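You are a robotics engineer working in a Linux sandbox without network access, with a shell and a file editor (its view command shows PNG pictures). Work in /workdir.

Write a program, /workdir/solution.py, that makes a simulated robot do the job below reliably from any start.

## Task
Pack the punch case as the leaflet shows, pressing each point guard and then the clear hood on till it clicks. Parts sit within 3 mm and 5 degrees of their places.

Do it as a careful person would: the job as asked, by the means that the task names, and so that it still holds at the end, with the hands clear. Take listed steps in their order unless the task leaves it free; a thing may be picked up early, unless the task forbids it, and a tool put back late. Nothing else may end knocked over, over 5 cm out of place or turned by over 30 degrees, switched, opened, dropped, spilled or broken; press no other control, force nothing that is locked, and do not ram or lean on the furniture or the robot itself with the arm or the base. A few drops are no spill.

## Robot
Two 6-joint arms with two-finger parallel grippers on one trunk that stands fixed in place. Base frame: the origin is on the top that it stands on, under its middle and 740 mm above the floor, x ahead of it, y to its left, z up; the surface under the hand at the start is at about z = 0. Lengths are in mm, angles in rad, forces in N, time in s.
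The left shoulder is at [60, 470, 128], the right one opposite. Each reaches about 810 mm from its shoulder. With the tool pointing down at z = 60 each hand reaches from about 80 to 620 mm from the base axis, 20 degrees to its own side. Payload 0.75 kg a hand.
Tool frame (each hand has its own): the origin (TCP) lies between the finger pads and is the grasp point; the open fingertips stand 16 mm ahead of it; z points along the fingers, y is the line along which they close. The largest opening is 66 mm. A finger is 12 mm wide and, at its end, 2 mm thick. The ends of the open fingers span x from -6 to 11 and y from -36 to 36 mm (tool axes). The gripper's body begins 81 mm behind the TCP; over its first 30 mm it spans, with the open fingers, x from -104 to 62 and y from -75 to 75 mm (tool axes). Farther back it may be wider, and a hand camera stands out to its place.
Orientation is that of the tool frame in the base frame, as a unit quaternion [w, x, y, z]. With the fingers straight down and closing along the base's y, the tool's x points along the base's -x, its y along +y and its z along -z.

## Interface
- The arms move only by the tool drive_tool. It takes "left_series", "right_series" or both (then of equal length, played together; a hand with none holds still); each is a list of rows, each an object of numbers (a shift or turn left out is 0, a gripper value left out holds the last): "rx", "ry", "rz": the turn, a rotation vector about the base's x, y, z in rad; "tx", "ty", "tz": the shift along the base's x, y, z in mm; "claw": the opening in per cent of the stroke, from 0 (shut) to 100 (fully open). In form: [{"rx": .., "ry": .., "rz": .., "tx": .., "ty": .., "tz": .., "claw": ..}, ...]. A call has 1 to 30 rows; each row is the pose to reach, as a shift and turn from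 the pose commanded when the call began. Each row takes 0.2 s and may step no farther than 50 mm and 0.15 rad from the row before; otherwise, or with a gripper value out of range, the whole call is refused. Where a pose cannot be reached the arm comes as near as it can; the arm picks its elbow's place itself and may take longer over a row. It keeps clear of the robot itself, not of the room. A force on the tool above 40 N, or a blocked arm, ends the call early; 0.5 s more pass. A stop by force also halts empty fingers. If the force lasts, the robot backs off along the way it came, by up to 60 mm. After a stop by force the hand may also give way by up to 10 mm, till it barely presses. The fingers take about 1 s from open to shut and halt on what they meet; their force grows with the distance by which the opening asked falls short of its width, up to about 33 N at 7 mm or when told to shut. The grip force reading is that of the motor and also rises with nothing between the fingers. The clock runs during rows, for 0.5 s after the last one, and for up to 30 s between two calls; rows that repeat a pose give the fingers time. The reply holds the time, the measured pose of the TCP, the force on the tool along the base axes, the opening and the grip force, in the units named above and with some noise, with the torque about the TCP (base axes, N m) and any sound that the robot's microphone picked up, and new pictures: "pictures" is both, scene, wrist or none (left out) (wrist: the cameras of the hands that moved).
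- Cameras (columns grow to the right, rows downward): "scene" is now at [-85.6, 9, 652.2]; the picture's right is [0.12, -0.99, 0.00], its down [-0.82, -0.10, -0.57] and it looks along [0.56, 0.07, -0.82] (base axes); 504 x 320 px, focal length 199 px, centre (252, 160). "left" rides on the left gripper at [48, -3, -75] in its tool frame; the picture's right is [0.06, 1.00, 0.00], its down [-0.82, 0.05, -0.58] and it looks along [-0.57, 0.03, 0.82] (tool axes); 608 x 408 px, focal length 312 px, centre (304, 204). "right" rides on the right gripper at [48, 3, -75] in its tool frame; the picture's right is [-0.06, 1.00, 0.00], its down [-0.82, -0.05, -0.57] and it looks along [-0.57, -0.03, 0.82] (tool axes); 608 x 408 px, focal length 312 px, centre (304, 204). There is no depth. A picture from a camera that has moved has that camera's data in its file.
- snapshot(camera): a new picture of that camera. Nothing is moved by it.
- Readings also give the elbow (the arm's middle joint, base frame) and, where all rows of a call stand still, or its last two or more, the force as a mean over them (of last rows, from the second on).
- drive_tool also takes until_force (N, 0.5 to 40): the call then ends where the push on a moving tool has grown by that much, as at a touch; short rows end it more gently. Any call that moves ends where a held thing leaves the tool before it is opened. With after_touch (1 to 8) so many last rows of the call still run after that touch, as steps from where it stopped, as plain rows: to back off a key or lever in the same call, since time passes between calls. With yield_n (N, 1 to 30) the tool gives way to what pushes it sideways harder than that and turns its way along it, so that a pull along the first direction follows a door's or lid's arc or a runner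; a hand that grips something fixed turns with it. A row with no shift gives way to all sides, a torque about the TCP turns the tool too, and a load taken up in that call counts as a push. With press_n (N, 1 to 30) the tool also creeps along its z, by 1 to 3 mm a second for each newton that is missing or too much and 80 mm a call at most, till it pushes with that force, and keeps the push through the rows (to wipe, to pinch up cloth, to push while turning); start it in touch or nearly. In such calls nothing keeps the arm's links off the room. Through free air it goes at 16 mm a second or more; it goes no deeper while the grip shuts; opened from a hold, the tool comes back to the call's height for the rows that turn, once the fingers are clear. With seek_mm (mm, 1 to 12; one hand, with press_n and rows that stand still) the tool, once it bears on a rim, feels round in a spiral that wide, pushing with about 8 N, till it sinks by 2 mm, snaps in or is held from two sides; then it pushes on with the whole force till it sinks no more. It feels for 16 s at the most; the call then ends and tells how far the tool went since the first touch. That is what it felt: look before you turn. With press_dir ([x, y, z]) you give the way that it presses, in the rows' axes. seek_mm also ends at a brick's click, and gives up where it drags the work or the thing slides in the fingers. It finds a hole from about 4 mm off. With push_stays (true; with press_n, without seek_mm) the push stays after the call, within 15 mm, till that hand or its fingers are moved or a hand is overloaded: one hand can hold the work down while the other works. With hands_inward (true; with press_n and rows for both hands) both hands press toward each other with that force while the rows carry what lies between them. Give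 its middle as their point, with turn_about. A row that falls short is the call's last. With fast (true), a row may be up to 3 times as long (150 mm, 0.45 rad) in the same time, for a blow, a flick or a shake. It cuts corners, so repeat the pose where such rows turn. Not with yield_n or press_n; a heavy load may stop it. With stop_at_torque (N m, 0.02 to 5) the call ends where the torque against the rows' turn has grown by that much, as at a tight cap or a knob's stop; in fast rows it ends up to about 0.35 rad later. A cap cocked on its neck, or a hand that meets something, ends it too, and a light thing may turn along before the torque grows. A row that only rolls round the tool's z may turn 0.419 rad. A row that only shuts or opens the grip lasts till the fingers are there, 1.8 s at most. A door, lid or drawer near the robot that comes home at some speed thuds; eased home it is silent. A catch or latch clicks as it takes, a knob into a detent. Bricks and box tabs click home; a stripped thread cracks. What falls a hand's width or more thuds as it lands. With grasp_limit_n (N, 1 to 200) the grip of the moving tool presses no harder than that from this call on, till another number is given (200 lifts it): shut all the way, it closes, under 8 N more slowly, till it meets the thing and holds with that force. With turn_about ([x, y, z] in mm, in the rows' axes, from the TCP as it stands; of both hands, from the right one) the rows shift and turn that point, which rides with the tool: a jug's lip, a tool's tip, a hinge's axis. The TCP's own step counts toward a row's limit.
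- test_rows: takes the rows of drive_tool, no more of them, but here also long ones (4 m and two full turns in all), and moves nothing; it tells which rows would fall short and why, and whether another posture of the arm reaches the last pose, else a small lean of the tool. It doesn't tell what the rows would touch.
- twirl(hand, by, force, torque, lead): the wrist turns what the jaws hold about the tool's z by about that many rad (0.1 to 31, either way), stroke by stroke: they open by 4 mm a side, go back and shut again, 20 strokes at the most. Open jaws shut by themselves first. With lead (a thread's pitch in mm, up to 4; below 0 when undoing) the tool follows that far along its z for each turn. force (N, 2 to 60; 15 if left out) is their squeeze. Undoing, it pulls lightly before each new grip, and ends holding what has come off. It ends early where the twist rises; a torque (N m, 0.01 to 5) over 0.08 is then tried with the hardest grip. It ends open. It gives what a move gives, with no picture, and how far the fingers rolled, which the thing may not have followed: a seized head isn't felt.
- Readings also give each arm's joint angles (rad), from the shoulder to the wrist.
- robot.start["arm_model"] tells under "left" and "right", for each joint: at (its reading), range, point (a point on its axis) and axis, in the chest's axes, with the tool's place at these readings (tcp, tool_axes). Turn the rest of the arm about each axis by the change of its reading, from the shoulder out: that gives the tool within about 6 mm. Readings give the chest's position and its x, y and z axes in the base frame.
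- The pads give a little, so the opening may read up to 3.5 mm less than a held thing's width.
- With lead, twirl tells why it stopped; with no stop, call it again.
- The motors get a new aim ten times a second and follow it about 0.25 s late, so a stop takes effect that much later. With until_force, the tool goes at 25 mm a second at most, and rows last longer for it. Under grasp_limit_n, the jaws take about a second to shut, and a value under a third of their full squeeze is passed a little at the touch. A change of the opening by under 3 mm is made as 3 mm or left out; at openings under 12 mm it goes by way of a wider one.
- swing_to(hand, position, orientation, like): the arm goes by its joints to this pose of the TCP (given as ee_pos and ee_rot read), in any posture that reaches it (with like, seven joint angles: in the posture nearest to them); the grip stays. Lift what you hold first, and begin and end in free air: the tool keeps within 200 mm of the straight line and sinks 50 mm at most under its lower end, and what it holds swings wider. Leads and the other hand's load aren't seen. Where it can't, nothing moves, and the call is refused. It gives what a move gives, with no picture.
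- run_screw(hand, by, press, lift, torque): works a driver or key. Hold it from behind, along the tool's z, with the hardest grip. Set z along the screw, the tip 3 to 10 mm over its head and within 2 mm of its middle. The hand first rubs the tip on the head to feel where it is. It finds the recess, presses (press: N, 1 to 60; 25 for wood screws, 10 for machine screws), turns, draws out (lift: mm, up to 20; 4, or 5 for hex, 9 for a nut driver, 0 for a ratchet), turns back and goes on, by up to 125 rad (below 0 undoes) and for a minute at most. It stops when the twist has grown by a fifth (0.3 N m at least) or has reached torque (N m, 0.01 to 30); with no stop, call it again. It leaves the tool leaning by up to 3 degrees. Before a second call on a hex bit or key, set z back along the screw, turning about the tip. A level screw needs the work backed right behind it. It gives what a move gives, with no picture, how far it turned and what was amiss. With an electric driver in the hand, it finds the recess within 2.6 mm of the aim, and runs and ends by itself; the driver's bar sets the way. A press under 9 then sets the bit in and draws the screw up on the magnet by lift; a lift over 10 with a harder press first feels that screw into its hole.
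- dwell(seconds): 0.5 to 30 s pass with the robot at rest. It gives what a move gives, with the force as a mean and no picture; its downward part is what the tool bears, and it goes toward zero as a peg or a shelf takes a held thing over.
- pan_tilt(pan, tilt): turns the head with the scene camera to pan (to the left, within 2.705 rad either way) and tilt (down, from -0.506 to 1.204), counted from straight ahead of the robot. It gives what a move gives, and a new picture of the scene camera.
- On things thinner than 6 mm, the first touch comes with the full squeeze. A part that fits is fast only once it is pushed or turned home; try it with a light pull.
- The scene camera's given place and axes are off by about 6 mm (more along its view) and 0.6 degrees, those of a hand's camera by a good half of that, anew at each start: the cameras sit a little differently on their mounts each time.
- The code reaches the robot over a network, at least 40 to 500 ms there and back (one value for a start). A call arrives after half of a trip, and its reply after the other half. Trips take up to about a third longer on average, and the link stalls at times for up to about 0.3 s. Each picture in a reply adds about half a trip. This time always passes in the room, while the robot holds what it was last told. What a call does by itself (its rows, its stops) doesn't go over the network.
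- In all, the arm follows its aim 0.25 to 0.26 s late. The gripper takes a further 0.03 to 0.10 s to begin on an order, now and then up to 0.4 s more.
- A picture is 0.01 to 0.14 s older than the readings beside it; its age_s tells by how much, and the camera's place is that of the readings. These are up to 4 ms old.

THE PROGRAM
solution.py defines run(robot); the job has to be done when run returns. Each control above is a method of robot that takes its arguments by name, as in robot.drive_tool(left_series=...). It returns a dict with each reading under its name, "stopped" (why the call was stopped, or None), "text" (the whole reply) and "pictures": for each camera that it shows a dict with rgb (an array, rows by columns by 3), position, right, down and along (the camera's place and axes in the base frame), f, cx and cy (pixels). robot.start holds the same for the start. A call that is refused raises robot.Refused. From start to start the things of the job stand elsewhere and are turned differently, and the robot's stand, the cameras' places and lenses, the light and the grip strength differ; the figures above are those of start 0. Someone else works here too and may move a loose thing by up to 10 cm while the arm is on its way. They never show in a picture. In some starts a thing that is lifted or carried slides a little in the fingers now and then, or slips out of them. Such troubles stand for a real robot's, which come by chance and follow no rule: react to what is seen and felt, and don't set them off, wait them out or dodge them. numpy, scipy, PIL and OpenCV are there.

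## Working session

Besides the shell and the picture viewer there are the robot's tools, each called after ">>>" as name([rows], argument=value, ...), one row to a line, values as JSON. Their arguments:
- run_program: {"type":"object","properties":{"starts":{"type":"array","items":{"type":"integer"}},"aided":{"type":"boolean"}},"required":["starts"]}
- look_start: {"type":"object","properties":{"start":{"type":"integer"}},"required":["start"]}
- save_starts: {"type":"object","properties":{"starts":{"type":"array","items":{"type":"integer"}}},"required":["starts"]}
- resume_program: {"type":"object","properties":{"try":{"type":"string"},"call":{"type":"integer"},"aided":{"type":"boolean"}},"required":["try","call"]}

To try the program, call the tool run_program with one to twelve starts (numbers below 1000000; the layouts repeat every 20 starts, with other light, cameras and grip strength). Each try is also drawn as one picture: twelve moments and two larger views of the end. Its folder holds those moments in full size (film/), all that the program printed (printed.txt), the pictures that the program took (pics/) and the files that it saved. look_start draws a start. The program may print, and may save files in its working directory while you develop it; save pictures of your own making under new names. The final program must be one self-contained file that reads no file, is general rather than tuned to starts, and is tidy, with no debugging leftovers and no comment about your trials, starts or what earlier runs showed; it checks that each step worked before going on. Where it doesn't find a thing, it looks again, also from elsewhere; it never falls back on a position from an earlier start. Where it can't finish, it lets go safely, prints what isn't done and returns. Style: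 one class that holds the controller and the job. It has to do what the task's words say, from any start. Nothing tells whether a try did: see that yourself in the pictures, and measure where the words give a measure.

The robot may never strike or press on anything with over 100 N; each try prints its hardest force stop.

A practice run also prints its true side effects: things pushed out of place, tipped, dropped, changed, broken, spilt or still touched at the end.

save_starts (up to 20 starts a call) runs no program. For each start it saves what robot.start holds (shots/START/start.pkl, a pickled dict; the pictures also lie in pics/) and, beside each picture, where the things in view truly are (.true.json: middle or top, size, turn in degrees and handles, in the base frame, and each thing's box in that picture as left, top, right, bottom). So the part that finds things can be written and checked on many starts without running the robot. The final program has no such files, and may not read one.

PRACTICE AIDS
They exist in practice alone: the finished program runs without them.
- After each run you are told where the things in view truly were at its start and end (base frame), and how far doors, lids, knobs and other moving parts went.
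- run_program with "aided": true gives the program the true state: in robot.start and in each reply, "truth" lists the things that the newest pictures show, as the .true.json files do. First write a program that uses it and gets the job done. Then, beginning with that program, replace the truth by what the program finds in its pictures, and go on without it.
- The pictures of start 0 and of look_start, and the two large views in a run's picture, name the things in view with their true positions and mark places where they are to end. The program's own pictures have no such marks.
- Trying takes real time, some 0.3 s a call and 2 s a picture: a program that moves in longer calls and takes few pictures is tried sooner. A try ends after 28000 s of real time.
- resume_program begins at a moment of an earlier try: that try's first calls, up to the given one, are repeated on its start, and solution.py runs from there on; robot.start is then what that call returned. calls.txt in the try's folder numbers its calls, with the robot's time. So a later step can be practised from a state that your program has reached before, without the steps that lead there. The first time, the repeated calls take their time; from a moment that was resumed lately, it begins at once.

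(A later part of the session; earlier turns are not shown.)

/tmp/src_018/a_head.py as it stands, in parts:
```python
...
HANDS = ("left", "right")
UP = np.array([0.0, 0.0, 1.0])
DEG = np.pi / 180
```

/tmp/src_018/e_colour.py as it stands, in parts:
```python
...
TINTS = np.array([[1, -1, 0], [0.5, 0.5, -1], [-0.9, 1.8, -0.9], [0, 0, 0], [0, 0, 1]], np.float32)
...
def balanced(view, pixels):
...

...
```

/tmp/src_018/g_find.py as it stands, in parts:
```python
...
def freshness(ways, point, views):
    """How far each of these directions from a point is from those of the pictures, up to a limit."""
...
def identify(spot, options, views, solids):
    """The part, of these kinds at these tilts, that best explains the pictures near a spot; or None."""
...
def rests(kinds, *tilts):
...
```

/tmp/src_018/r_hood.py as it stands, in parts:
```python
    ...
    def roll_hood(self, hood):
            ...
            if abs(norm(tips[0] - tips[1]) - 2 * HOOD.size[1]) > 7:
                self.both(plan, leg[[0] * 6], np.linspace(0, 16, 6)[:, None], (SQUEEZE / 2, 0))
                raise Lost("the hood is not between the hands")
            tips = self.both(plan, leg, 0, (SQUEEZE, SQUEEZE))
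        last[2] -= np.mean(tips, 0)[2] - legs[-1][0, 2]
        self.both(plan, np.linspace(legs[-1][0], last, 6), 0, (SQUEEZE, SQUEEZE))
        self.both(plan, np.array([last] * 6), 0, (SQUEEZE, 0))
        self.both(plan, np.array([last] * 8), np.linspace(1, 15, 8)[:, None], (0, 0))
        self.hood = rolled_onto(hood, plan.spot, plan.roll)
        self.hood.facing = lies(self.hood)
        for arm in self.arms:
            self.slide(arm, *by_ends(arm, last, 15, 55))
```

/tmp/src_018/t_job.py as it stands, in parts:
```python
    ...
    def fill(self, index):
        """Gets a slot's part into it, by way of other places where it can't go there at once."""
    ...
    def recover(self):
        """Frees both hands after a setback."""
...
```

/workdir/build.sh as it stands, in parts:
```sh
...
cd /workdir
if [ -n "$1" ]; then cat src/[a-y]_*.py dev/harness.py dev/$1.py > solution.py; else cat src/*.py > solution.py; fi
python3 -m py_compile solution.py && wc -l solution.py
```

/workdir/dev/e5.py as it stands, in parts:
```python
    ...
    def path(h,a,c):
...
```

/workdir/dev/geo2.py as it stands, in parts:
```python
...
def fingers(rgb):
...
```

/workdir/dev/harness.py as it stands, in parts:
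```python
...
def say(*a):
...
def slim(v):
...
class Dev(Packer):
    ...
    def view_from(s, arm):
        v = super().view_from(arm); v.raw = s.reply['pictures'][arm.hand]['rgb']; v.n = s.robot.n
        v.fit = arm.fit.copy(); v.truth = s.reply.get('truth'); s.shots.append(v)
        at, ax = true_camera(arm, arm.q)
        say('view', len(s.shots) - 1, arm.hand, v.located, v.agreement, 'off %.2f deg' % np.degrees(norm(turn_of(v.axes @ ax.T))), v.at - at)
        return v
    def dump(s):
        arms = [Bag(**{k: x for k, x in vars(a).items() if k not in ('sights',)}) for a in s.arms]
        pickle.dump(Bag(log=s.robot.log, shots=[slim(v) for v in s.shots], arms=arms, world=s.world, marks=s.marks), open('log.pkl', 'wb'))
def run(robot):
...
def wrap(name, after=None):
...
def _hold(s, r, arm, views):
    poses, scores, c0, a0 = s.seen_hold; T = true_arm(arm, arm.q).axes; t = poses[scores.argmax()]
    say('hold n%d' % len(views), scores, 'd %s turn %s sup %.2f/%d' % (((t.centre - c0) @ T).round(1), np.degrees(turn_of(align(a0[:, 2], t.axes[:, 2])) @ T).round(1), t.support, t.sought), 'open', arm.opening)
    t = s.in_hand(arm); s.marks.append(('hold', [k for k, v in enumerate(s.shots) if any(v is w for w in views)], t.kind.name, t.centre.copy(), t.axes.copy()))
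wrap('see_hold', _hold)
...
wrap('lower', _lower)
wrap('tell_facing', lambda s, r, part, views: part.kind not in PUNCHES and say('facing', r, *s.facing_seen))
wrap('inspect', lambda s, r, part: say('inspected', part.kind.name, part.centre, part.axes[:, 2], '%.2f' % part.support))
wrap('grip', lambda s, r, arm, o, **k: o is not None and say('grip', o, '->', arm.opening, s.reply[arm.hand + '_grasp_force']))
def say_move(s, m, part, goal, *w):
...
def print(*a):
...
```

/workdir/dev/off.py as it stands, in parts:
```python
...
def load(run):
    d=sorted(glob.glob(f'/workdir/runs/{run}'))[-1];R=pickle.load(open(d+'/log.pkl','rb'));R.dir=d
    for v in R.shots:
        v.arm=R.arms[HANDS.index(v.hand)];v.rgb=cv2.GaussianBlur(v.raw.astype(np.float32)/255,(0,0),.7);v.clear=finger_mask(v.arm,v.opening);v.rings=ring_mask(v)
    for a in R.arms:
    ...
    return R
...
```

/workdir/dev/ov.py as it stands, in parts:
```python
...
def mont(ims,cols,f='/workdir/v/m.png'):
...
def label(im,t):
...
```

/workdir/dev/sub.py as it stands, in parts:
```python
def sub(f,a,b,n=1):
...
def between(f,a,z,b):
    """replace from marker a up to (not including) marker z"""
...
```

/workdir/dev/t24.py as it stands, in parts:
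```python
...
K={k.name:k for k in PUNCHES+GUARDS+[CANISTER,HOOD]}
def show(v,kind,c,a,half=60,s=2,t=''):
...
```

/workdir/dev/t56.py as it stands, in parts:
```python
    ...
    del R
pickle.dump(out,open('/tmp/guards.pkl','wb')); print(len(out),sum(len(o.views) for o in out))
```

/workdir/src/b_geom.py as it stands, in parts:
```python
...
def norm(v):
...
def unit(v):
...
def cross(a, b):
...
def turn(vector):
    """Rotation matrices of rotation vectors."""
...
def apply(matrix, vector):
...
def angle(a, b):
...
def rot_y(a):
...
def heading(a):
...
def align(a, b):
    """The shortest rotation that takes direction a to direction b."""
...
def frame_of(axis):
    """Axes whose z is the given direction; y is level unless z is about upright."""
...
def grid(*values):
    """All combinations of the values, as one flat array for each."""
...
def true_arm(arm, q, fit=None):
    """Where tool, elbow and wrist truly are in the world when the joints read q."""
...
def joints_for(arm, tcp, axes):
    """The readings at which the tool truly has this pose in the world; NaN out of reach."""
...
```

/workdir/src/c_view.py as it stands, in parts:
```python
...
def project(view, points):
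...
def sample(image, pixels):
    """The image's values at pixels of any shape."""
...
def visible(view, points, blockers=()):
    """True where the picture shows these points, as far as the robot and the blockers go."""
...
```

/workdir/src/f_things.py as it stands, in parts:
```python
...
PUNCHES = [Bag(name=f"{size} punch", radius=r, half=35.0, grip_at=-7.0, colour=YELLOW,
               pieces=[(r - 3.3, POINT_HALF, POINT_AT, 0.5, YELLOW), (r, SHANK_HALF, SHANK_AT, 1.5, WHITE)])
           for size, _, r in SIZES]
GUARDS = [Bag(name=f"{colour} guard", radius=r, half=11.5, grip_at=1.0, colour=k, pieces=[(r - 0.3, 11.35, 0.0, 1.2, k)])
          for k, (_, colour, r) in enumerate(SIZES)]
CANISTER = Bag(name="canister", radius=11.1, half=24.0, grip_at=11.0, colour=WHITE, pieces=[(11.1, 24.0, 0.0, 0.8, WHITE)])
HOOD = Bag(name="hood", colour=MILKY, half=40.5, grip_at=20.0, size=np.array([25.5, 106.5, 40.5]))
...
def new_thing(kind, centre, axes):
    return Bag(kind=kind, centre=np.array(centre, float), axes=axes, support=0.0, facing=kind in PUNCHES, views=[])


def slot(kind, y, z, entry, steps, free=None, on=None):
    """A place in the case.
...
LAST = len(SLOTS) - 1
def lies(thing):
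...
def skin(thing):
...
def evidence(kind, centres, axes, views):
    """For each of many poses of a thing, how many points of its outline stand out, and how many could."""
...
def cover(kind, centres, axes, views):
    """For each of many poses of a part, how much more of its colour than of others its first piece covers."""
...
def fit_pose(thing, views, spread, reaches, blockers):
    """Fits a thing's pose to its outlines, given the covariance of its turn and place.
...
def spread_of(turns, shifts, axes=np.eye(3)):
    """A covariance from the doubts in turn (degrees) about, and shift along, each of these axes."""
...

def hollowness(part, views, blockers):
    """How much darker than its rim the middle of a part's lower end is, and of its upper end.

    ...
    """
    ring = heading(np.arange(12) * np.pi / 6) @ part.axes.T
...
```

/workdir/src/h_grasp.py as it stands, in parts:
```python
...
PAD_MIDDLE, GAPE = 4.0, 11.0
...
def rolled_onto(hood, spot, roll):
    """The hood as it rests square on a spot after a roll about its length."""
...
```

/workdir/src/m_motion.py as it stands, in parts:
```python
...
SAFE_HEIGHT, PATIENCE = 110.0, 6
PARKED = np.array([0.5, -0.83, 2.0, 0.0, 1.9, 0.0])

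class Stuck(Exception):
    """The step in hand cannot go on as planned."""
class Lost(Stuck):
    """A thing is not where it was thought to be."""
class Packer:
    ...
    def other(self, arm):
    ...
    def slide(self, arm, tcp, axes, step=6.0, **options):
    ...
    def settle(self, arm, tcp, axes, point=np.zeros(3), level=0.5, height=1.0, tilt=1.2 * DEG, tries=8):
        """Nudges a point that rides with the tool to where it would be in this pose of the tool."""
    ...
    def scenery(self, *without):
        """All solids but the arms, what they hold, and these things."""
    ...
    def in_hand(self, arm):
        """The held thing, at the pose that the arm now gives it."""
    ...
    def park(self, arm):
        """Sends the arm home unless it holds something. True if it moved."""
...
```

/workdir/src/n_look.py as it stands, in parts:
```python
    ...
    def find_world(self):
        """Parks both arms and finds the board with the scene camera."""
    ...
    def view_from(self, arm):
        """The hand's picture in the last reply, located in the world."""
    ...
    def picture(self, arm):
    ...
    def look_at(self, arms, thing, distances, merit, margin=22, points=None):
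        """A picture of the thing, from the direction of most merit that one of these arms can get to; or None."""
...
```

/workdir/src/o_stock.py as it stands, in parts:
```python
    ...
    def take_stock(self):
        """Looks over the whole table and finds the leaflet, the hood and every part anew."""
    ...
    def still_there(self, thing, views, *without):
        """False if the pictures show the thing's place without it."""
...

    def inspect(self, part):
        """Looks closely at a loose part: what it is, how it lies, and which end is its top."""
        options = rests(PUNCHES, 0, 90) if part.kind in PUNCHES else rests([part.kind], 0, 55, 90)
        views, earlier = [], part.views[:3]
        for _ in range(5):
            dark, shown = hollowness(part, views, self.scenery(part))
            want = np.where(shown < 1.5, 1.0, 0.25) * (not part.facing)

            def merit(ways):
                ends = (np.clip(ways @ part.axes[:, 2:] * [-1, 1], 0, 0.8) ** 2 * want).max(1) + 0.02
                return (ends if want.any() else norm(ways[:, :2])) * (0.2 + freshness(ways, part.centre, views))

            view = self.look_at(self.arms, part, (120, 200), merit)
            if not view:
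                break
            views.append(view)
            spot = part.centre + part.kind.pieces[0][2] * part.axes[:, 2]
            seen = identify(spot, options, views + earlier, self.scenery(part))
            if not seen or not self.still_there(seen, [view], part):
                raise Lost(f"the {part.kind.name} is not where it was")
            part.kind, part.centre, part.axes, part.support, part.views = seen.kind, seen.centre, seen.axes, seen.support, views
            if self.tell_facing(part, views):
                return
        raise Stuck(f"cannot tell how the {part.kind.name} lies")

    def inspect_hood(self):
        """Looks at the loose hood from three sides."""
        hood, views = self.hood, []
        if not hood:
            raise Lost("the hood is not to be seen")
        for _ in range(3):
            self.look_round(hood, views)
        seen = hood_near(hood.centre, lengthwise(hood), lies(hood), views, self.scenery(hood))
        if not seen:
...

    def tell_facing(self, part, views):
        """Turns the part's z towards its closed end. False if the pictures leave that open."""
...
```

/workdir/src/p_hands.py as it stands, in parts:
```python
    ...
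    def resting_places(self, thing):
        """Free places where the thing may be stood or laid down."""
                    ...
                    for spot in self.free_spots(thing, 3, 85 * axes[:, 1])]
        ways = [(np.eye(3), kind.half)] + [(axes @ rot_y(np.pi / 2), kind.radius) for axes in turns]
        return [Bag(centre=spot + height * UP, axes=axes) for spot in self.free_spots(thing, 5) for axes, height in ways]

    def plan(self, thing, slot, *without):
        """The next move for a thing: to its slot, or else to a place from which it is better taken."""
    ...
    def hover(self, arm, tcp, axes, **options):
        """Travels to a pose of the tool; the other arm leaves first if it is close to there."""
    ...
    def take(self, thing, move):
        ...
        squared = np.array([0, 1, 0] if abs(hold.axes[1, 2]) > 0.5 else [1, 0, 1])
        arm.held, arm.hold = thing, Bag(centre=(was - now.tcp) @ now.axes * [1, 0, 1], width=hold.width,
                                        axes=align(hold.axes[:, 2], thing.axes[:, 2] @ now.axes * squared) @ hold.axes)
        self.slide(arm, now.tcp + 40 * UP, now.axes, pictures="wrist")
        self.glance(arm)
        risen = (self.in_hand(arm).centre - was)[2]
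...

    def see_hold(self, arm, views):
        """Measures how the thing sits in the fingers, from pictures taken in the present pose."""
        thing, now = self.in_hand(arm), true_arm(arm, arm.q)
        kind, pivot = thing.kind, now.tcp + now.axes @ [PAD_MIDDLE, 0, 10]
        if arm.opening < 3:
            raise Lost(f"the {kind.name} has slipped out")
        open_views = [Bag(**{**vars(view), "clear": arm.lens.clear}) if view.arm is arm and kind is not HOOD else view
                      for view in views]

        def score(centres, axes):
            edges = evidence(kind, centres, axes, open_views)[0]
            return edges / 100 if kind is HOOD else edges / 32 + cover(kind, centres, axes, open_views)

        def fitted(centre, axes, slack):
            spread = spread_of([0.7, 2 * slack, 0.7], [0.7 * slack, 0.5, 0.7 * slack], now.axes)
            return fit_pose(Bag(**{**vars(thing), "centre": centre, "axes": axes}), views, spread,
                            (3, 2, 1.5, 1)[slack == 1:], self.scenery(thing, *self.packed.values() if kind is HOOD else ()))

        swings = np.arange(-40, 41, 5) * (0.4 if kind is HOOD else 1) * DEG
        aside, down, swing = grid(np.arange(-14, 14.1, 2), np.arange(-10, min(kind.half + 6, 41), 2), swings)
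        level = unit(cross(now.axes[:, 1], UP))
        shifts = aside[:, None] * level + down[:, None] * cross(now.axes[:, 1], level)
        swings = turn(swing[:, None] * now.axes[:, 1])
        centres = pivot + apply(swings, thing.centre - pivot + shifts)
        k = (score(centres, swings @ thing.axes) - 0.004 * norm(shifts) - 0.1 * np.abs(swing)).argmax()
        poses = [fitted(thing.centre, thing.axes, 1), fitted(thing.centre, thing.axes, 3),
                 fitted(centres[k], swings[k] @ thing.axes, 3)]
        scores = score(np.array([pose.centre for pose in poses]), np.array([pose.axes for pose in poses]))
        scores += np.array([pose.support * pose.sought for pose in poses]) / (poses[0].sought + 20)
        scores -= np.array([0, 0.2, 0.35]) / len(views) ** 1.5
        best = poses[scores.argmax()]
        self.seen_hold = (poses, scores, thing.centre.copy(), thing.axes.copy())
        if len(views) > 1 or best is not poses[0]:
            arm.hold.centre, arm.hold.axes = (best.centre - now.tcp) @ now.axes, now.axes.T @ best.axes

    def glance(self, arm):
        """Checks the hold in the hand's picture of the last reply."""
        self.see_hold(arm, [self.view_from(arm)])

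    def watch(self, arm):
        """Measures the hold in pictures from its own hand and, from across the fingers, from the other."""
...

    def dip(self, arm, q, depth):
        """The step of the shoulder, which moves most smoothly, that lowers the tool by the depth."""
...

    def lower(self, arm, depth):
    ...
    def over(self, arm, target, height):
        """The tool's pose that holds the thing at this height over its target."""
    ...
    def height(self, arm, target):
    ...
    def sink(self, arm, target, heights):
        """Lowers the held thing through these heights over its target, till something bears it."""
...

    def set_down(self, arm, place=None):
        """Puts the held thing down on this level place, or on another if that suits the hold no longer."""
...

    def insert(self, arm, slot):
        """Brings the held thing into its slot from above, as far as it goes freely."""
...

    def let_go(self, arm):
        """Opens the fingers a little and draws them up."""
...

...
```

```bash
cd /workdir/dev; cat > t57.py <<'E'
from ov import *
G=pickle.load(open('/tmp/guards.pkl','rb')); ims=[]
def bore(v,middle,axes,r):
    around=heading(np.arange(24)*np.pi/12)@axes.T
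    du,dv,rho=grid(np.arange(-1,1.1,.5),np.arange(-1,1.1,.5),[r-2.9,r-2.6])
    c=middle+du[:,None]*axes[:,0]+dv[:,None]*axes[:,1]
    inner,rim=(balanced(v,project(v,c[:,None]+(rho+d)[:,None,None]*around)).max(-1)+.03 for d in (-.9,.8))
    s=np.log(rim/inner)
    return s
for g in G:
    kind=GUARDS[['red','yellow','green'].index(g.colour)]
    for v in g.views: v.rgb=cv2.GaussianBlur(v.raw.astype(np.float32)/255,(0,0),.7)
    t=new_thing(kind,g.centre,frame_of(g.axis))
    for v in g.views:
        t2=fit_pose(Bag(**vars(t)),[v],spread_of(1.5,.7),(1.5,1),[])
        for way in (-1,1):
            m=t2.centre+way*11.35*t2.axes[:,2]; f=way*unit(v.at-m)@t2.axes[:,2]
            if f>.25:
                u,w=np.meshgrid(np.linspace(-1.25,1.25,140)*kind.radius,np.linspace(-1.25,1.25,140)*kind.radius)
                im=sample(v.raw,project(v,m+u[...,None]*t2.axes[:,0]+w[...,None]*t2.axes[:,1])).astype(np.float32)
                im=np.uint8(np.clip(im/np.percentile(im[35:105,35:105].max(-1),95)*170,0,255)).copy()
                for rr in (kind.radius-2.7,): cv2.circle(im,(70,70),int(rr/kind.radius/1.25*70),(0,255,255),1)
                s=bore(v,m,t2.axes,kind.radius)
                q=np.percentile(s,30,axis=1).max(); md=np.median(s,1).max(); ab=np.percentile(np.abs(s),30,axis=1).max()
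                ims.append(label(im,'%d %.2f %.2f %.1f'%(way,q,md,f)))
mont(ims,9)
E
python3 t57.py
```

```text
(no output)
```

View /workdir/v/m.png

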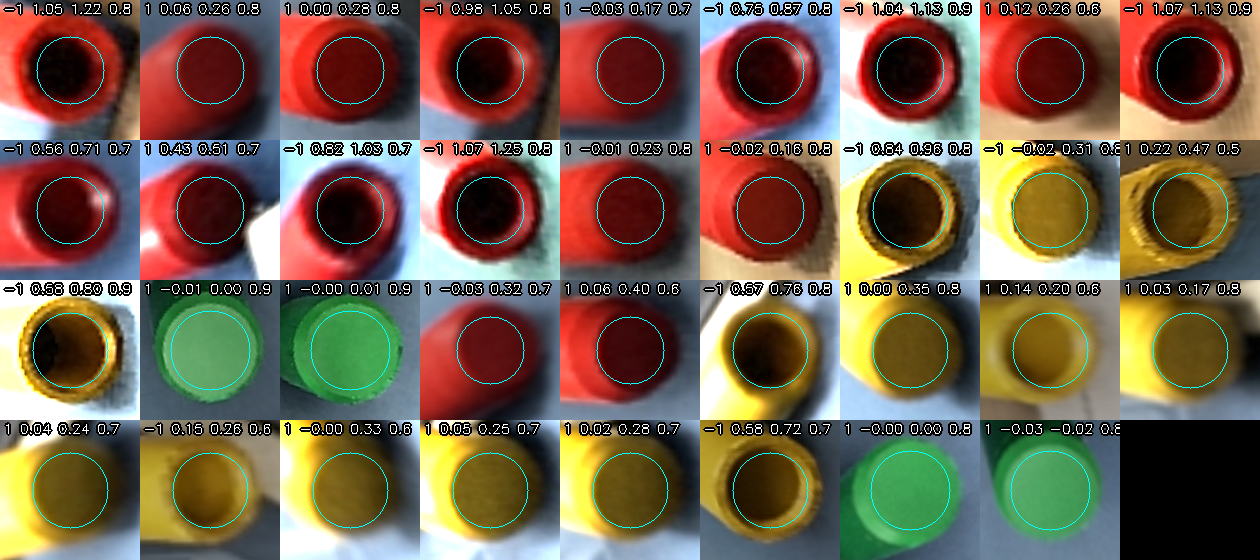

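```bash
cd /workdir/dev; cat > t58.py <<'E'
from ov import *
G=pickle.load(open('/tmp/guards.pkl','rb')); E=[]
OPEN={0,3,5,6,8,9,11,12,15,17,18,23,25,28,32}
for g in G:
    kind=GUARDS[['red','yellow','green'].index(g.colour)]
    for v in g.views: v.rgb=cv2.GaussianBlur(v.raw.astype(np.float32)/255,(0,0),.7)
    t=new_thing(kind,g.centre,frame_of(g.axis))
    for v in g.views:
        t2=fit_pose(Bag(**vars(t)),[v],spread_of(1.5,.7),(1.5,1),[])
        for way in (-1,1):
            m=t2.centre+way*11.35*t2.axes[:,2]; f=way*unit(v.at-m)@t2.axes[:,2]
            if f>.25: E.append((v,m,t2.axes,kind))
def bore(v,middle,axes,kind,dr,a,b,sh,off,pc):
    around=heading(np.arange(24)*np.pi/12)@axes.T
    du,dv=grid(np.arange(-sh,sh+.01,.5),np.arange(-sh,sh+.01,.5))
    c=middle+du[:,None]*axes[:,0]+dv[:,None]*axes[:,1]
    inner,rim=(np.maximum(balanced(v,project(v,c[:,None]+(kind.radius-dr+d)*around))@TINTS[kind.colour],0)+off for d in (a,b))
    return np.percentile(np.log(rim/inner),pc,axis=1).max()
o=np.array([k in OPEN for k in range(len(E))]); res=[]
for dr in (2.7,3.,3.3):
  for a,b in ((-.6,.6),(-.9,.8),(-1.3,.8)):
    for sh in (1,1.5):
      for pc in (10,20,30):
        s=np.array([bore(*e,dr,a,b,sh,.04,pc) for e in E]); res.append((s[o].min()-s[~o].max(),dr,a,b,sh,pc,np.sort(s[o])[:5],np.sort(s[~o])[-4:]))
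for r in sorted(res,key=lambda r:-r[0])[:8]: print('%.2f'%r[0],*r[1:])
E
python3 t58.py
```

```text
-0.00 3.0 -1.3 0.8 1.5 30 [0.01 0.01 0.32 0.38 0.4 ] [0.01 0.01 0.01 0.01]
-0.00 3.3 -1.3 0.8 1.5 30 [0.01 0.03 0.25 0.34 0.36] [0.01 0.01 0.01 0.01]
-0.01 3.3 -0.9 0.8 1.5 30 [0.01 0.01 0.26 0.31 0.35] [0.   0.01 0.01 0.01]
-0.01 3.3 -0.6 0.6 1.5 30 [0.01 0.01 0.2  0.26 0.28] [0.   0.01 0.01 0.02]
-0.01 3.3 -0.6 0.6 1.5 20 [-0.01 -0.01  0.14  0.24  0.27] [-0.01 -0.01  0.    0.  ]
-0.01 3.3 -1.3 0.8 1.5 20 [-0.01 -0.01  0.22  0.32  0.32] [-0.02 -0.01  0.    0.  ]
-0.02 3.0 -0.6 0.6 1.5 20 [-0.01 -0.    0.18  0.24  0.27] [-0.01 -0.01 -0.    0.  ]
-0.02 3.0 -0.9 0.8 1.5 30 [-0.01  0.02  0.34  0.34  0.37] [0.   0.   0.01 0.01]
```

```bash
cd /workdir/dev; python3 - <<'E'
s=open('t58.py').read()
s=s[:s.index('def bore')]+'''
def bore(v,middle,axes,kind,dr,a,b,sh,al,pc):
    around=heading(np.arange(24)*np.pi/12)@axes.T
    du,dv=grid(np.arange(-sh,sh+.01,.5),np.arange(-sh,sh+.01,.5))
    c=middle+du[:,None]*axes[:,0]+dv[:,None]*axes[:,1]
    inner,rim=(np.maximum(balanced(v,project(v,c[:,None]+(kind.radius-dr+d)*around))@(TINTS[kind.colour]+al/3),0)+.04 for d in (a,b))
    return np.percentile(np.log(rim/inner),pc,axis=1).max()
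o=np.array([k in OPEN for k in range(len(E))]); res=[]
for dr in (2.7,3.,3.3):
  for a,b in ((-.6,.6),(-.9,.8),(-1.3,.8)):
    for al in (.5,1,2,4):
      for pc in (10,20,30):
        s=np.array([bore(*e,dr,a,b,1.5,al,pc) for e in E]); res.append((s[o].min()-s[~o].max(),dr,a,b,al,pc,np.sort(s[o])[:5],np.sort(s[~o])[-4:]))
for r in sorted(res,key=lambda r:-r[0])[:10]: print('%.2f'%r[0],*r[1:])
'''
open('t58.py','w').write(s)
E
python3 t58.py
```

```text
0.09 3.0 -0.6 0.6 4 10 [0.16 0.19 0.23 0.46 0.48] [-0.    0.    0.02  0.07]
0.09 3.0 -1.3 0.8 1 10 [0.08 0.14 0.34 0.48 0.49] [-0.02 -0.02 -0.01 -0.01]
0.08 3.3 -1.3 0.8 1 20 [0.12 0.12 0.33 0.41 0.5 ] [-0.    0.    0.    0.04]
0.08 3.3 -1.3 0.8 4 20 [0.24 0.25 0.41 0.51 0.62] [0.01 0.03 0.05 0.16]
0.08 3.3 -0.9 0.8 4 10 [0.16 0.21 0.39 0.46 0.56] [-0.02 -0.01  0.01  0.08]
0.08 3.3 -0.9 0.8 4 20 [0.22 0.25 0.4  0.5  0.63] [0.02 0.02 0.03 0.15]
0.07 3.3 -0.9 0.8 1 10 [0.07 0.12 0.31 0.4  0.43] [-0.01 -0.01 -0.01  0.  ]
0.07 3.0 -0.9 0.8 1 10 [0.09 0.12 0.3  0.45 0.47] [-0.02 -0.01 -0.01  0.02]
0.07 3.3 -0.6 0.6 4 10 [0.14 0.18 0.26 0.36 0.44] [-0.01 -0.01 -0.    0.07]
0.07 3.3 -1.3 0.8 1 10 [0.06 0.09 0.29 0.37 0.46] [-0.03 -0.01 -0.01 -0.01]
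```

```bash
cd /workdir/dev; cat > /tmp/fix2.py <<'E'
import sys; sys.path.insert(0,'/workdir/dev')
from sub import *
between('src/f_things.py','def hollowness(',None,'''def hollowness(guard, views, blockers):
    """How clearly a bore shows in a guard's lower end and in its upper end.

    Also gives for each end how well the pictures show it; 1 is well enough.
    """
    kind, ring = guard.kind, heading(np.arange(24) * np.pi / 12) @ guard.axes.T
    shifts = np.stack(grid(*[np.arange(-1.5, 1.6, 0.5)] * 2), -1)[:, None] @ guard.axes[:, :2].T
    bore, shown = np.zeros(2), np.zeros(2)
    for end, way in enumerate((-1, 1)):
        middle = guard.centre + way * kind.half * guard.axes[:, 2]
        for view in views:
            facing = way * unit(view.at - middle) @ guard.axes[:, 2]
            if facing > 0.3 and visible(view, middle + (kind.radius - 2) * ring, blockers).mean() > 0.85:
                rings = np.array([middle + shifts + (kind.radius - inset) * ring for inset in (4.4, 2.3)])
                inner, rim = np.maximum(balanced(view, project(view, rings)) @ (TINTS[kind.colour] + 0.5), 0) + 0.04
                weight = (facing * kind.radius * view.f / norm(view.at - middle) / 7) ** 2
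                bore[end] += weight * np.percentile(np.log(rim / inner), 12, axis=1).max()
                shown[end] += weight
    return bore / np.maximum(shown, 1e-6), shown
''')
between('src/o_stock.py','    def inspect(self','    def inspect_hood','''    def inspect(self, part):
        """Looks closely at a loose part: what it is, how it lies, and which end is its top."""
        options = rests(PUNCHES, 0, 90) if part.kind in PUNCHES else rests([part.kind], 0, 55, 90)
        views, earlier, shown = [], part.views[:3], np.zeros(2)

        def merit(ways):
            ends = (np.clip(ways @ part.axes[:, 2:] * [-1, 1], 0, 0.8) ** 2 / (1 + 2 * shown)).max(1) + 0.02
            return (ends if part.kind in GUARDS else norm(ways[:, :2])) * (0.2 + freshness(ways, part.centre, views))

        for _ in range(4):
            view = self.look_at(self.arms, part, (120, 200), merit)
            if not view:
                break
            views.append(view)
            spot = part.centre + part.kind.pieces[0][2] * part.axes[:, 2]
            seen = identify(spot, options, views + earlier, self.scenery(part))
            if not seen or not self.still_there(seen, [view], part):
                raise Lost(f"the {part.kind.name} is not where it was")
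            part.kind, part.centre, part.axes, part.support = seen.kind, seen.centre, seen.axes, seen.support
            part.views, sure = views + earlier[:1], True
            if part.kind in GUARDS:
                bore, shown = hollowness(part, views, self.scenery(part))
                self.facing_seen = (bore, shown)
                bore = np.where(shown > 0.4, bore, 0.06)
                sure = bore.max() > 0.2 or shown.min() > 1 or (shown.max() > 1 and len(views) > 1 and not lies(part))
                if bore[1] > bore[0]:
                    part.axes, shown = part.axes @ rot_y(np.pi), shown[::-1]
            if sure and len(part.views) > 1:
                return
        if not views:
            raise Stuck(f"cannot get a look at the {part.kind.name}")

''')
between('src/o_stock.py','    def tell_facing',None,'')
s=open('/workdir/src/o_stock.py').read().rstrip('\n')+'\n'; open('/workdir/src/o_stock.py','w').write(s)
s=open('/workdir/src/r_hood.py').read().lstrip('\n'); open('/workdir/src/r_hood.py','w').write('\n'+s)
sub('src/f_things.py','facing=kind in PUNCHES, views=[]','facing=False, views=[]')
sub('dev/harness.py','''wrap('tell_facing', lambda s, r, part, views: part.kind not in PUNCHES and say('facing', r, *s.facing_seen))
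''','')
sub('dev/harness.py',"""'%.2f' % part.support))
wrap('grip'""","""'%.2f' % part.support, *(s.facing_seen if part.kind in GUARDS else ())))
wrap('grip'""")
sub('dev/harness.py',"""        v.fit = arm.fit.copy(); v.truth = s.reply.get('truth'); s.shots.append(v)
""","""        v.fit = arm.fit.copy(); v.truth = s.reply.get('truth'); d = slim(v); d.raw = cv2.imencode('.png', d.raw)[1]; del v.raw; s.shots.append(d)
""")
sub('dev/harness.py',"shots=[slim(v) for v in s.shots]","shots=s.shots")
sub('dev/harness.py',"[k for k, v in enumerate(s.shots) if any(v is w for w in views)]","[k for k, v in enumerate(s.shots) if any(v.n == w.n for w in views)]")
sub('dev/off.py',"        v.arm=R.arms[HANDS.index(v.hand)];","        if v.raw.ndim<3: v.raw=cv2.imdecode(v.raw,1)\n        if not hasattr(v,'screens'): v.screens=[]\n        v.arm=R.arms[HANDS.index(v.hand)];")
E
python3 /tmp/fix2.py; cd ..; ./build.sh x_all; ./tr.sh 018_start9 439 470 | head -40; cat dev/t24.py
```

```text
2309 solution.py
439 IN 8 True [0.12 0.16 0.33] tilt 0.2 sup 0.80/54
439 === slot 9
441 facing True [0. 0.1] [0. 3.56]
441 inspected yellow guard [179.89 -134.65 12.8] [0.73 0.09 0.68] 0.86
441 MOVE yellow guard right w17 lean 49 wd 17 direct
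445 settle 0.34 [-0.29 0.06 1.01]
450 settle 1.30 [-0.33 -0.58 0.91]
451 grip 0 -> 15.5 33.3
452 grip 0 -> 15.5 32.7
453 hold n1 [1.21 0.97 1.29] d [3.7 -0. 0.7] turn [0. 31.9 0.] sup 0.67/18 open 15.5
456 hold n1 [1.05 0.85 1.18] d [1.7 0. -10.4] turn [-0. 10. 0.] sup 0.00/0 open 15.4
459 hold n2 [2.31 2.32 1.88] d [0.5 -0. 0.3] turn [0. 0.2 0.] sup 0.34/26 open 15.4
466 PRINT setback: the hand is held off its place
466 SETBACK <run_path>.Stuck: the hand is held off its place ['fill', 'insert', 'settle']
467 grip 77.0 -> 66.0 0.1
468 PRINT while freeing the right hand: no place to put the yellow guard down
468 PRINT while freeing the right hand: no place to put the yellow guard down
469 lower 8.0 foot [1.35 -0.13 125.43] tilt 1.3 F [2.7, 11.5, 1.3]
470 lower 8.0 foot [1.26 -0.13 116.78] tilt 2.2 F [2.3, 4.9, 0.3]
from ov import *
K={k.name:k for k in PUNCHES+GUARDS+[CANISTER,HOOD]}
def show(v,kind,c,a,half=60,s=2,t=''):
    im,o=crop(v,c,half,s); im=np.ascontiguousarray(im)
    P,N,C,col=outline(kind,c,a,v.at); vis=visible(v,P)
    dots(im,project(v,P[C&vis]),(255,0,255),s,o); dots(im,project(v,P[C&~vis]),(0,255,255),s,o)
    return label(im,t)
if __name__=='__main__':
  ims=[]
  for a in sys.argv[1:]:
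    run,sel=a.split(':'); R=load(run); M=[m for m in R.marks if m[0]=='hold']
    for i in eval('['+sel+']'):
        _,ks,name,c,ax=M[i]
        for k in ks: ims.append(show(R.shots[k],K[name],c,ax,t=(run[9:],i,R.shots[k].n)))
  mont(ims,5)
```

```bash
cd /workdir/dev; cat > t59.py <<'E'
from t24 import *
R=load('018_start9'); M=[m for m in R.marks if m[0]=='hold']; ims=[]
for v in R.shots:
    if 440<=v.n<=446: ims.append(show(v,GUARDS[1],np.array([179.89,-134.65,12.8]),frame_of(unit([.73,.09,.68])),80,2,t=v.n))
for _,ks,name,c,ax in M:
    for k in ks:
        if 445<R.shots[k].n<465: ims.append(show(R.shots[k],K[name],c,ax,80,2,t=R.shots[k].n))
mont(ims,3)
E
python3 t59.py
```

```text
(no output)
```

View /workdir/v/m.png

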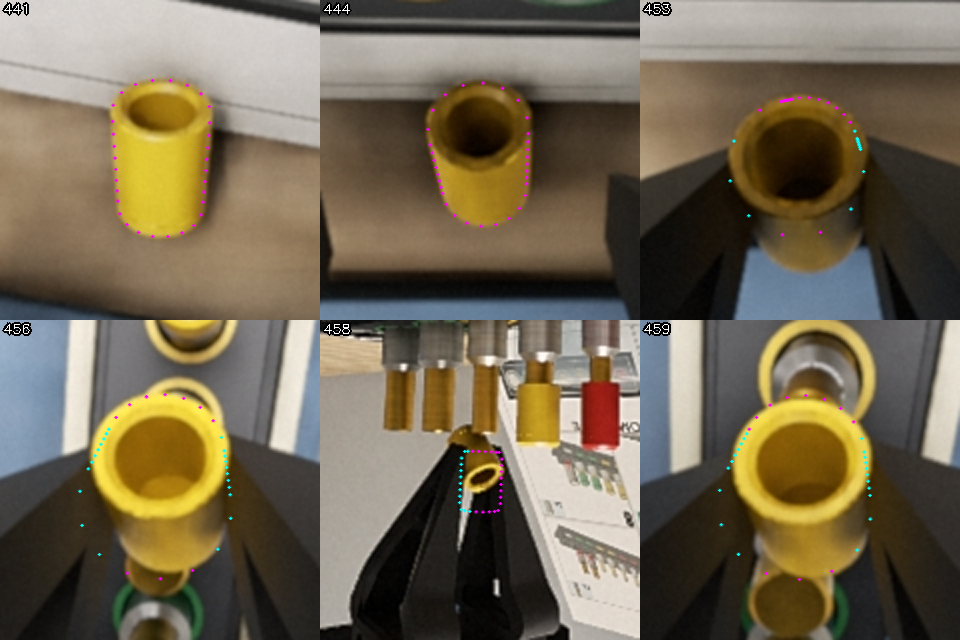

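```bash
cd /workdir/dev; cat > /tmp/fix3.py <<'E'
import sys; sys.path.insert(0,'/workdir/dev')
from sub import *
between('src/p_hands.py','        arm.held, arm.hold = thing, Bag(','        self.slide(arm, now.tcp + 40 * UP','''        arm.held, arm.hold = thing, Bag(centre=(was - now.tcp) @ now.axes * [1, 0, 1], width=hold.width,
                                        axes=align(hold.axes[:, 2], thing.axes[:, 2] @ now.axes * squared) @ hold.axes)
        arm.hold.sure = Bag(**vars(arm.hold))
''')
between('src/p_hands.py','    def see_hold(','    def dip(','''    def see_hold(self, arm, views):
        """Measures how the thing sits in the fingers, from pictures taken in the present pose. True if it has slid."""
        thing, now, hold = self.in_hand(arm), true_arm(arm, arm.q), arm.hold
        kind, pivot = thing.kind, now.tcp + now.axes @ [PAD_MIDDLE, 0, 10]
        centre, axes = now.tcp + now.axes @ hold.sure.centre, now.axes @ hold.sure.axes
        if arm.opening < 3:
            raise Lost(f"the {kind.name} has slipped out")
        open_views = [Bag(**{**vars(view), "clear": arm.lens.clear}) if view.arm is arm and kind is not HOOD else view
                      for view in views]

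        def score(centres, axes):
            edges = evidence(kind, centres, axes, open_views)[0]
            return edges / 100 if kind is HOOD else edges / 32 + cover(kind, centres, axes, open_views)

        def fitted(centre, axes, slack):
            spread = spread_of([0.7, 2 * slack, 0.7], [0.7 * slack, 0.5, 0.7 * slack], now.axes)
            return fit_pose(Bag(**{**vars(thing), "centre": centre, "axes": axes}), views, spread,
                            (3, 2, 1.5, 1)[slack == 1:], self.scenery(thing, *self.packed.values() if kind is HOOD else ()))

        swings = np.arange(-40, 41, 5) * (0.4 if kind is HOOD else 1) * DEG
        aside, down, swing = grid(np.arange(-14, 14.1, 2), np.arange(-10, min(kind.half + 6, 41), 2), swings)
        level = unit(cross(now.axes[:, 1], UP))
        shifts = aside[:, None] * level + down[:, None] * cross(now.axes[:, 1], level)
        swings = turn(swing[:, None] * now.axes[:, 1])
        centres = pivot + apply(swings, centre - pivot + shifts)
        k = (score(centres, swings @ axes) - 0.004 * norm(shifts) - 0.1 * np.abs(swing)).argmax()
        poses = [fitted(centre, axes, 1), fitted(thing.centre, thing.axes, 3), fitted(centres[k], swings[k] @ axes, 3)]
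        scores = score(np.array([pose.centre for pose in poses]), np.array([pose.axes for pose in poses]))
        scores += np.array([pose.support * pose.sought for pose in poses]) / (poses[0].sought + 20)
        scores -= np.array([0, 0.2, 0.35]) / len(views) ** 1.5
        best = poses[scores.argmax()]
        self.seen_hold = (poses, scores, thing.centre.copy(), thing.axes.copy())
        if len(views) == 1 and best is poses[0]:
            best = Bag(centre=centre, axes=axes)
        hold.centre, hold.axes = (best.centre - now.tcp) @ now.axes, now.axes.T @ best.axes
        if len(views) > 1:
            hold.sure = Bag(centre=hold.centre, axes=hold.axes)
        return norm(best.centre - centre) > 3 or angle(best.axes[:, 2], axes[:, 2]) > 6 * DEG

    def glance(self, arm):
        """Checks the hold in the hand's last picture, and from the side too if in doubt. True if the thing has slid."""
        return self.see_hold(arm, [self.view_from(arm)]) and self.watch(arm)

    def watch(self, arm):
        """Measures the hold in pictures from both hands, the other's from across the fingers. True if it has slid."""
        thing, across = self.in_hand(arm), true_arm(arm, arm.q).axes[:, 1]
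        points = skin(thing)
        points = np.repeat(points, np.where(points[:, 2] < thing.centre[2] - 2, 4, 1), 0)
        side = self.look_at([self.other(arm)], thing, (230, 340) if thing.kind is HOOD else (150, 300),
                            lambda ways: 0.05 + (ways @ across) ** 2, 26, points)
        slid = self.see_hold(arm, [self.picture(arm)] + ([side] if side else []))
        arm.hold.sure = Bag(centre=arm.hold.centre, axes=arm.hold.axes) if side else arm.hold.sure
        return slid

''')
sub('src/p_hands.py','''        if len(views) > 1:
            hold.sure = Bag(centre=hold.centre, axes=hold.axes)
        return norm(best.centre - centre) > 3 or angle(best.axes[:, 2], axes[:, 2]) > 6 * DEG
''','''        if len(views) > 1:
            hold.sure = Bag(centre=hold.centre, axes=hold.axes)
        return norm(best.centre - thing.centre) > 3 or angle(best.axes[:, 2], thing.axes[:, 2]) > 6 * DEG
''')
sub('src/p_hands.py','''        """Checks the hold in the hand's last picture, and from the side too if in doubt. True if the thing has slid."""
        return self.see_hold(arm, [self.view_from(arm)]) and self.watch(arm)
''','''        """Checks the hold in the hand's last picture, and from the side too if it seems to have slid. True then."""
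        slid = self.see_hold(arm, [self.view_from(arm)])
        if slid:
            self.watch(arm)
        return slid
''')
sub('src/p_hands.py','''        slid = self.see_hold(arm, [self.picture(arm)] + ([side] if side else []))
        arm.hold.sure = Bag(centre=arm.hold.centre, axes=arm.hold.axes) if side else arm.hold.sure
        return slid
''','''        return self.see_hold(arm, [self.picture(arm)] + ([side] if side else []))
''')
between('src/p_hands.py','    def set_down(','    def let_go(','''    def bring(self, arm, choices, height):
        """Takes the held thing to this height over a place from the first list that suits its hold.

        The hold is measured on the way, and the way is planned anew if the thing has slid.
        """
        for _ in range(4):
            target = next(filter(None, (self.target(arm, places) for places in choices)), None)
            if not target:
                raise Stuck(f"the {arm.held.kind.name} sits badly in the fingers")
            self.hover(arm, *self.over(arm, target, height + 25), pictures="wrist")
            if not self.glance(arm):
                self.slide(arm, *self.over(arm, target, height))
                if not self.watch(arm):
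                    return target
        raise Stuck(f"the {arm.held.kind.name} keeps sliding in the fingers")

    def set_down(self, arm, place=None):
        """Puts the held thing down on this level place, or on or just over another if that suits the hold no longer."""
        others = [[Bag(centre=some.centre + gap * UP, axes=some.axes) for some in self.resting_places(arm.held)]
                  for gap in (0, 5, 12)]
        target = self.bring(arm, [[place]] * bool(place) + others, 14)
        self.slide(arm, *self.over(arm, target, 7))
        self.settle(arm, *self.over(arm, target, 5), arm.hold.centre, 2, 1, (0.7 if arm.held.kind is HOOD else 1.2) * DEG)
        self.lower(arm, self.height(arm, target) + 1.5)
        self.let_go(arm)

    def insert(self, arm, slot):
        """Brings the held thing into its slot from above, as far as it goes freely. If it bears on a rim, it pecks about."""
        thing, target = arm.held, self.bring(arm, [[slot]], slot.free + 7)
        if slot.free > slot.entry:
            self.settle(arm, *self.over(arm, target, slot.free + 7), arm.hold.centre, 1.2, 3, 0.7 * DEG)
            self.slide(arm, *self.over(arm, target, slot.entry + 7))
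            self.watch(arm)
        across = unit(cross(true_arm(arm, arm.q).axes[:, 1], UP))
        for attempt, (aside, along) in enumerate(PECKS):
            if attempt % 4 == 1 and self.watch(arm):
                target = self.bring(arm, [[slot]], slot.entry + 7) if slot.free == slot.entry else target
            target.centre = slot.centre + aside * across + along * cross(UP, across)
            q = joints_for(arm, *self.over(arm, target, slot.entry))
            above = true_arm(arm, q - self.dip(arm, q, 3))
            foot = arm.hold.centre - thing.kind.half * arm.hold.axes[:, 2]
            self.settle(arm, above.tcp, above.axes, foot, 0.35, 1.2, 0.35 * DEG if thing.kind is HOOD else 1 * DEG)
            self.lower(arm, self.height(arm, target) - slot.entry + 8)
            if self.height(arm, target) < slot.entry - 4:
                self.sink(arm, target, slot.steps)
                return self.let_go(arm)
            self.lower(arm, -8)
        raise Stuck(f"the {thing.kind.name} does not go in")

''')
sub('src/m_motion.py','''PARKED = np.array''','''PECKS = np.vstack([size * heading(np.array(ways) * DEG)[:, :2] for size, ways in
                   ((0, (0, 0)), (1.4, (0, 180, 60, 240, 120, 300)), (2.6, (0, 180, 90, 270, 45, 225, 135, 315)))])
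PARKED = np.array''')
sub('src/p_hands.py','''        ways = [(np.eye(3), kind.half)] + [(axes @ rot_y(np.pi / 2), kind.radius) for axes in turns]
''','''        ways = [(np.eye(3), kind.half)] + [(axes @ rot_y(np.pi / 2), kind.radius) for axes in turns if kind is not CANISTER]
''')
sub('src/r_hood.py','''        self.hood = rolled_onto(hood, plan.spot, plan.roll)
        self.hood.facing = lies(self.hood)
        for arm in self.arms:
''','''        self.hood = rolled_onto(hood, plan.spot, plan.roll)
        self.hood.facing = lies(self.hood)
        for arm in self.arms:
            arm.aim_known = False
''')
E
python3 /tmp/fix3.py; cd ..; cat > dev/x_hood.py <<'E'
def experiment(p):
    p.find_world(); p.take_stock()
    for k in range(2):
        try: p.fill(LAST); break
        except p.troubles as t:
            p.recover(); p.take_stock()
    for a in p.arms: p.park(a)
E
./build.sh x_hood; grep -A0 -E "^---|hood" truth.txt | paste - - | sed -e 's/  */ /g' | cut -c1-120
```

```text
2331 solution.py
--- 0	--
 clear case hood [395.0, 10.0, 53.0] [213.0, 51.0, 81.0] yaw -90.0 tilt 0 [12.0, 93.0] 	--
--- 1	--
 clear case hood [295.0, 10.0, 53.0] [213.0, 51.0, 81.0] yaw -90.0 tilt 0 [12.0, 93.0] 	--
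--- 2	--
 clear case hood [395.0, 10.0, 53.0] [213.0, 51.0, 81.0] yaw -90.0 tilt 0 [12.0, 93.0] 	--
--- 3	--
 clear case hood [395.0, 60.0, 53.0] [213.0, 51.0, 81.0] yaw -90.0 tilt 0 [12.0, 93.0] 	--
--- 4	--
 clear case hood [295.0, 10.0, 53.0] [213.0, 51.0, 81.0] yaw -90.0 tilt 0 [12.0, 93.0] 	--
--- 5	--
 clear case hood [412.0, 34.0, 38.0] [213.0, 51.0, 81.0] yaw 94.0 tilt 90 [12.0, 63.0] 	--
--- 6	--
 clear case hood [323.0, 178.0, 38.0] [213.0, 51.0, 81.0] yaw 93.0 tilt 90 [12.0, 63.0] 	--
--- 7	--
 clear case hood [423.0, 128.0, 38.0] [213.0, 51.0, 81.0] yaw -98.0 tilt 90 [12.0, 63.0] 	--
--- 8	--
 clear case hood [395.0, 10.0, 53.0] [213.0, 51.0, 81.0] yaw -90.0 tilt 0 [12.0, 93.0] 	--
--- 9	--
 clear case hood [279.0, 88.0, 38.0] [213.0, 51.0, 81.0] yaw -92.0 tilt 90 [12.0, 63.0] 	--
--- 10	--
 clear case hood [395.0, -40.0, 53.0] [213.0, 51.0, 81.0] yaw -90.0 tilt 0 [12.0, 93.0] 	--
--- 11	--
 clear case hood [377.0, 117.0, 38.0] [213.0, 51.0, 81.0] yaw -91.0 tilt 90 [12.0, 63.0] 	--
--- 12	--
 clear case hood [295.0, -40.0, 53.0] [213.0, 51.0, 81.0] yaw -90.0 tilt 0 [12.0, 93.0] 	--
--- 13	--
 clear case hood [295.0, 10.0, 53.0] [213.0, 51.0, 81.0] yaw -90.0 tilt 0 [12.0, 93.0] 	--
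--- 14	--
 clear case hood [395.0, -46.0, 38.0] [213.0, 51.0, 81.0] yaw -99.0 tilt 90 [12.0, 63.0] 	--
--- 15	--
 clear case hood [462.0, -49.0, 38.0] [213.0, 51.0, 81.0] yaw 80.0 tilt 90 [12.0, 63.0] 	--
--- 16	--
 clear case hood [395.0, -40.0, 53.0] [213.0, 51.0, 81.0] yaw -90.0 tilt 0 [12.0, 93.0] 	--
--- 17	--
 clear case hood [414.0, 36.0, 38.0] [213.0, 51.0, 81.0] yaw 94.0 tilt 90 [12.0, 63.0] 	--
--- 18	--
 clear case hood [395.0, 10.0, 53.0] [213.0, 51.0, 81.0] yaw -90.0 tilt 0 [12.0, 93.0] 	--
--- 19	--
 clear case hood [476.0, 2.0, 38.0] [213.0, 51.0, 81.0] yaw -91.0 tilt 90 [12.0, 63.0] 	
```

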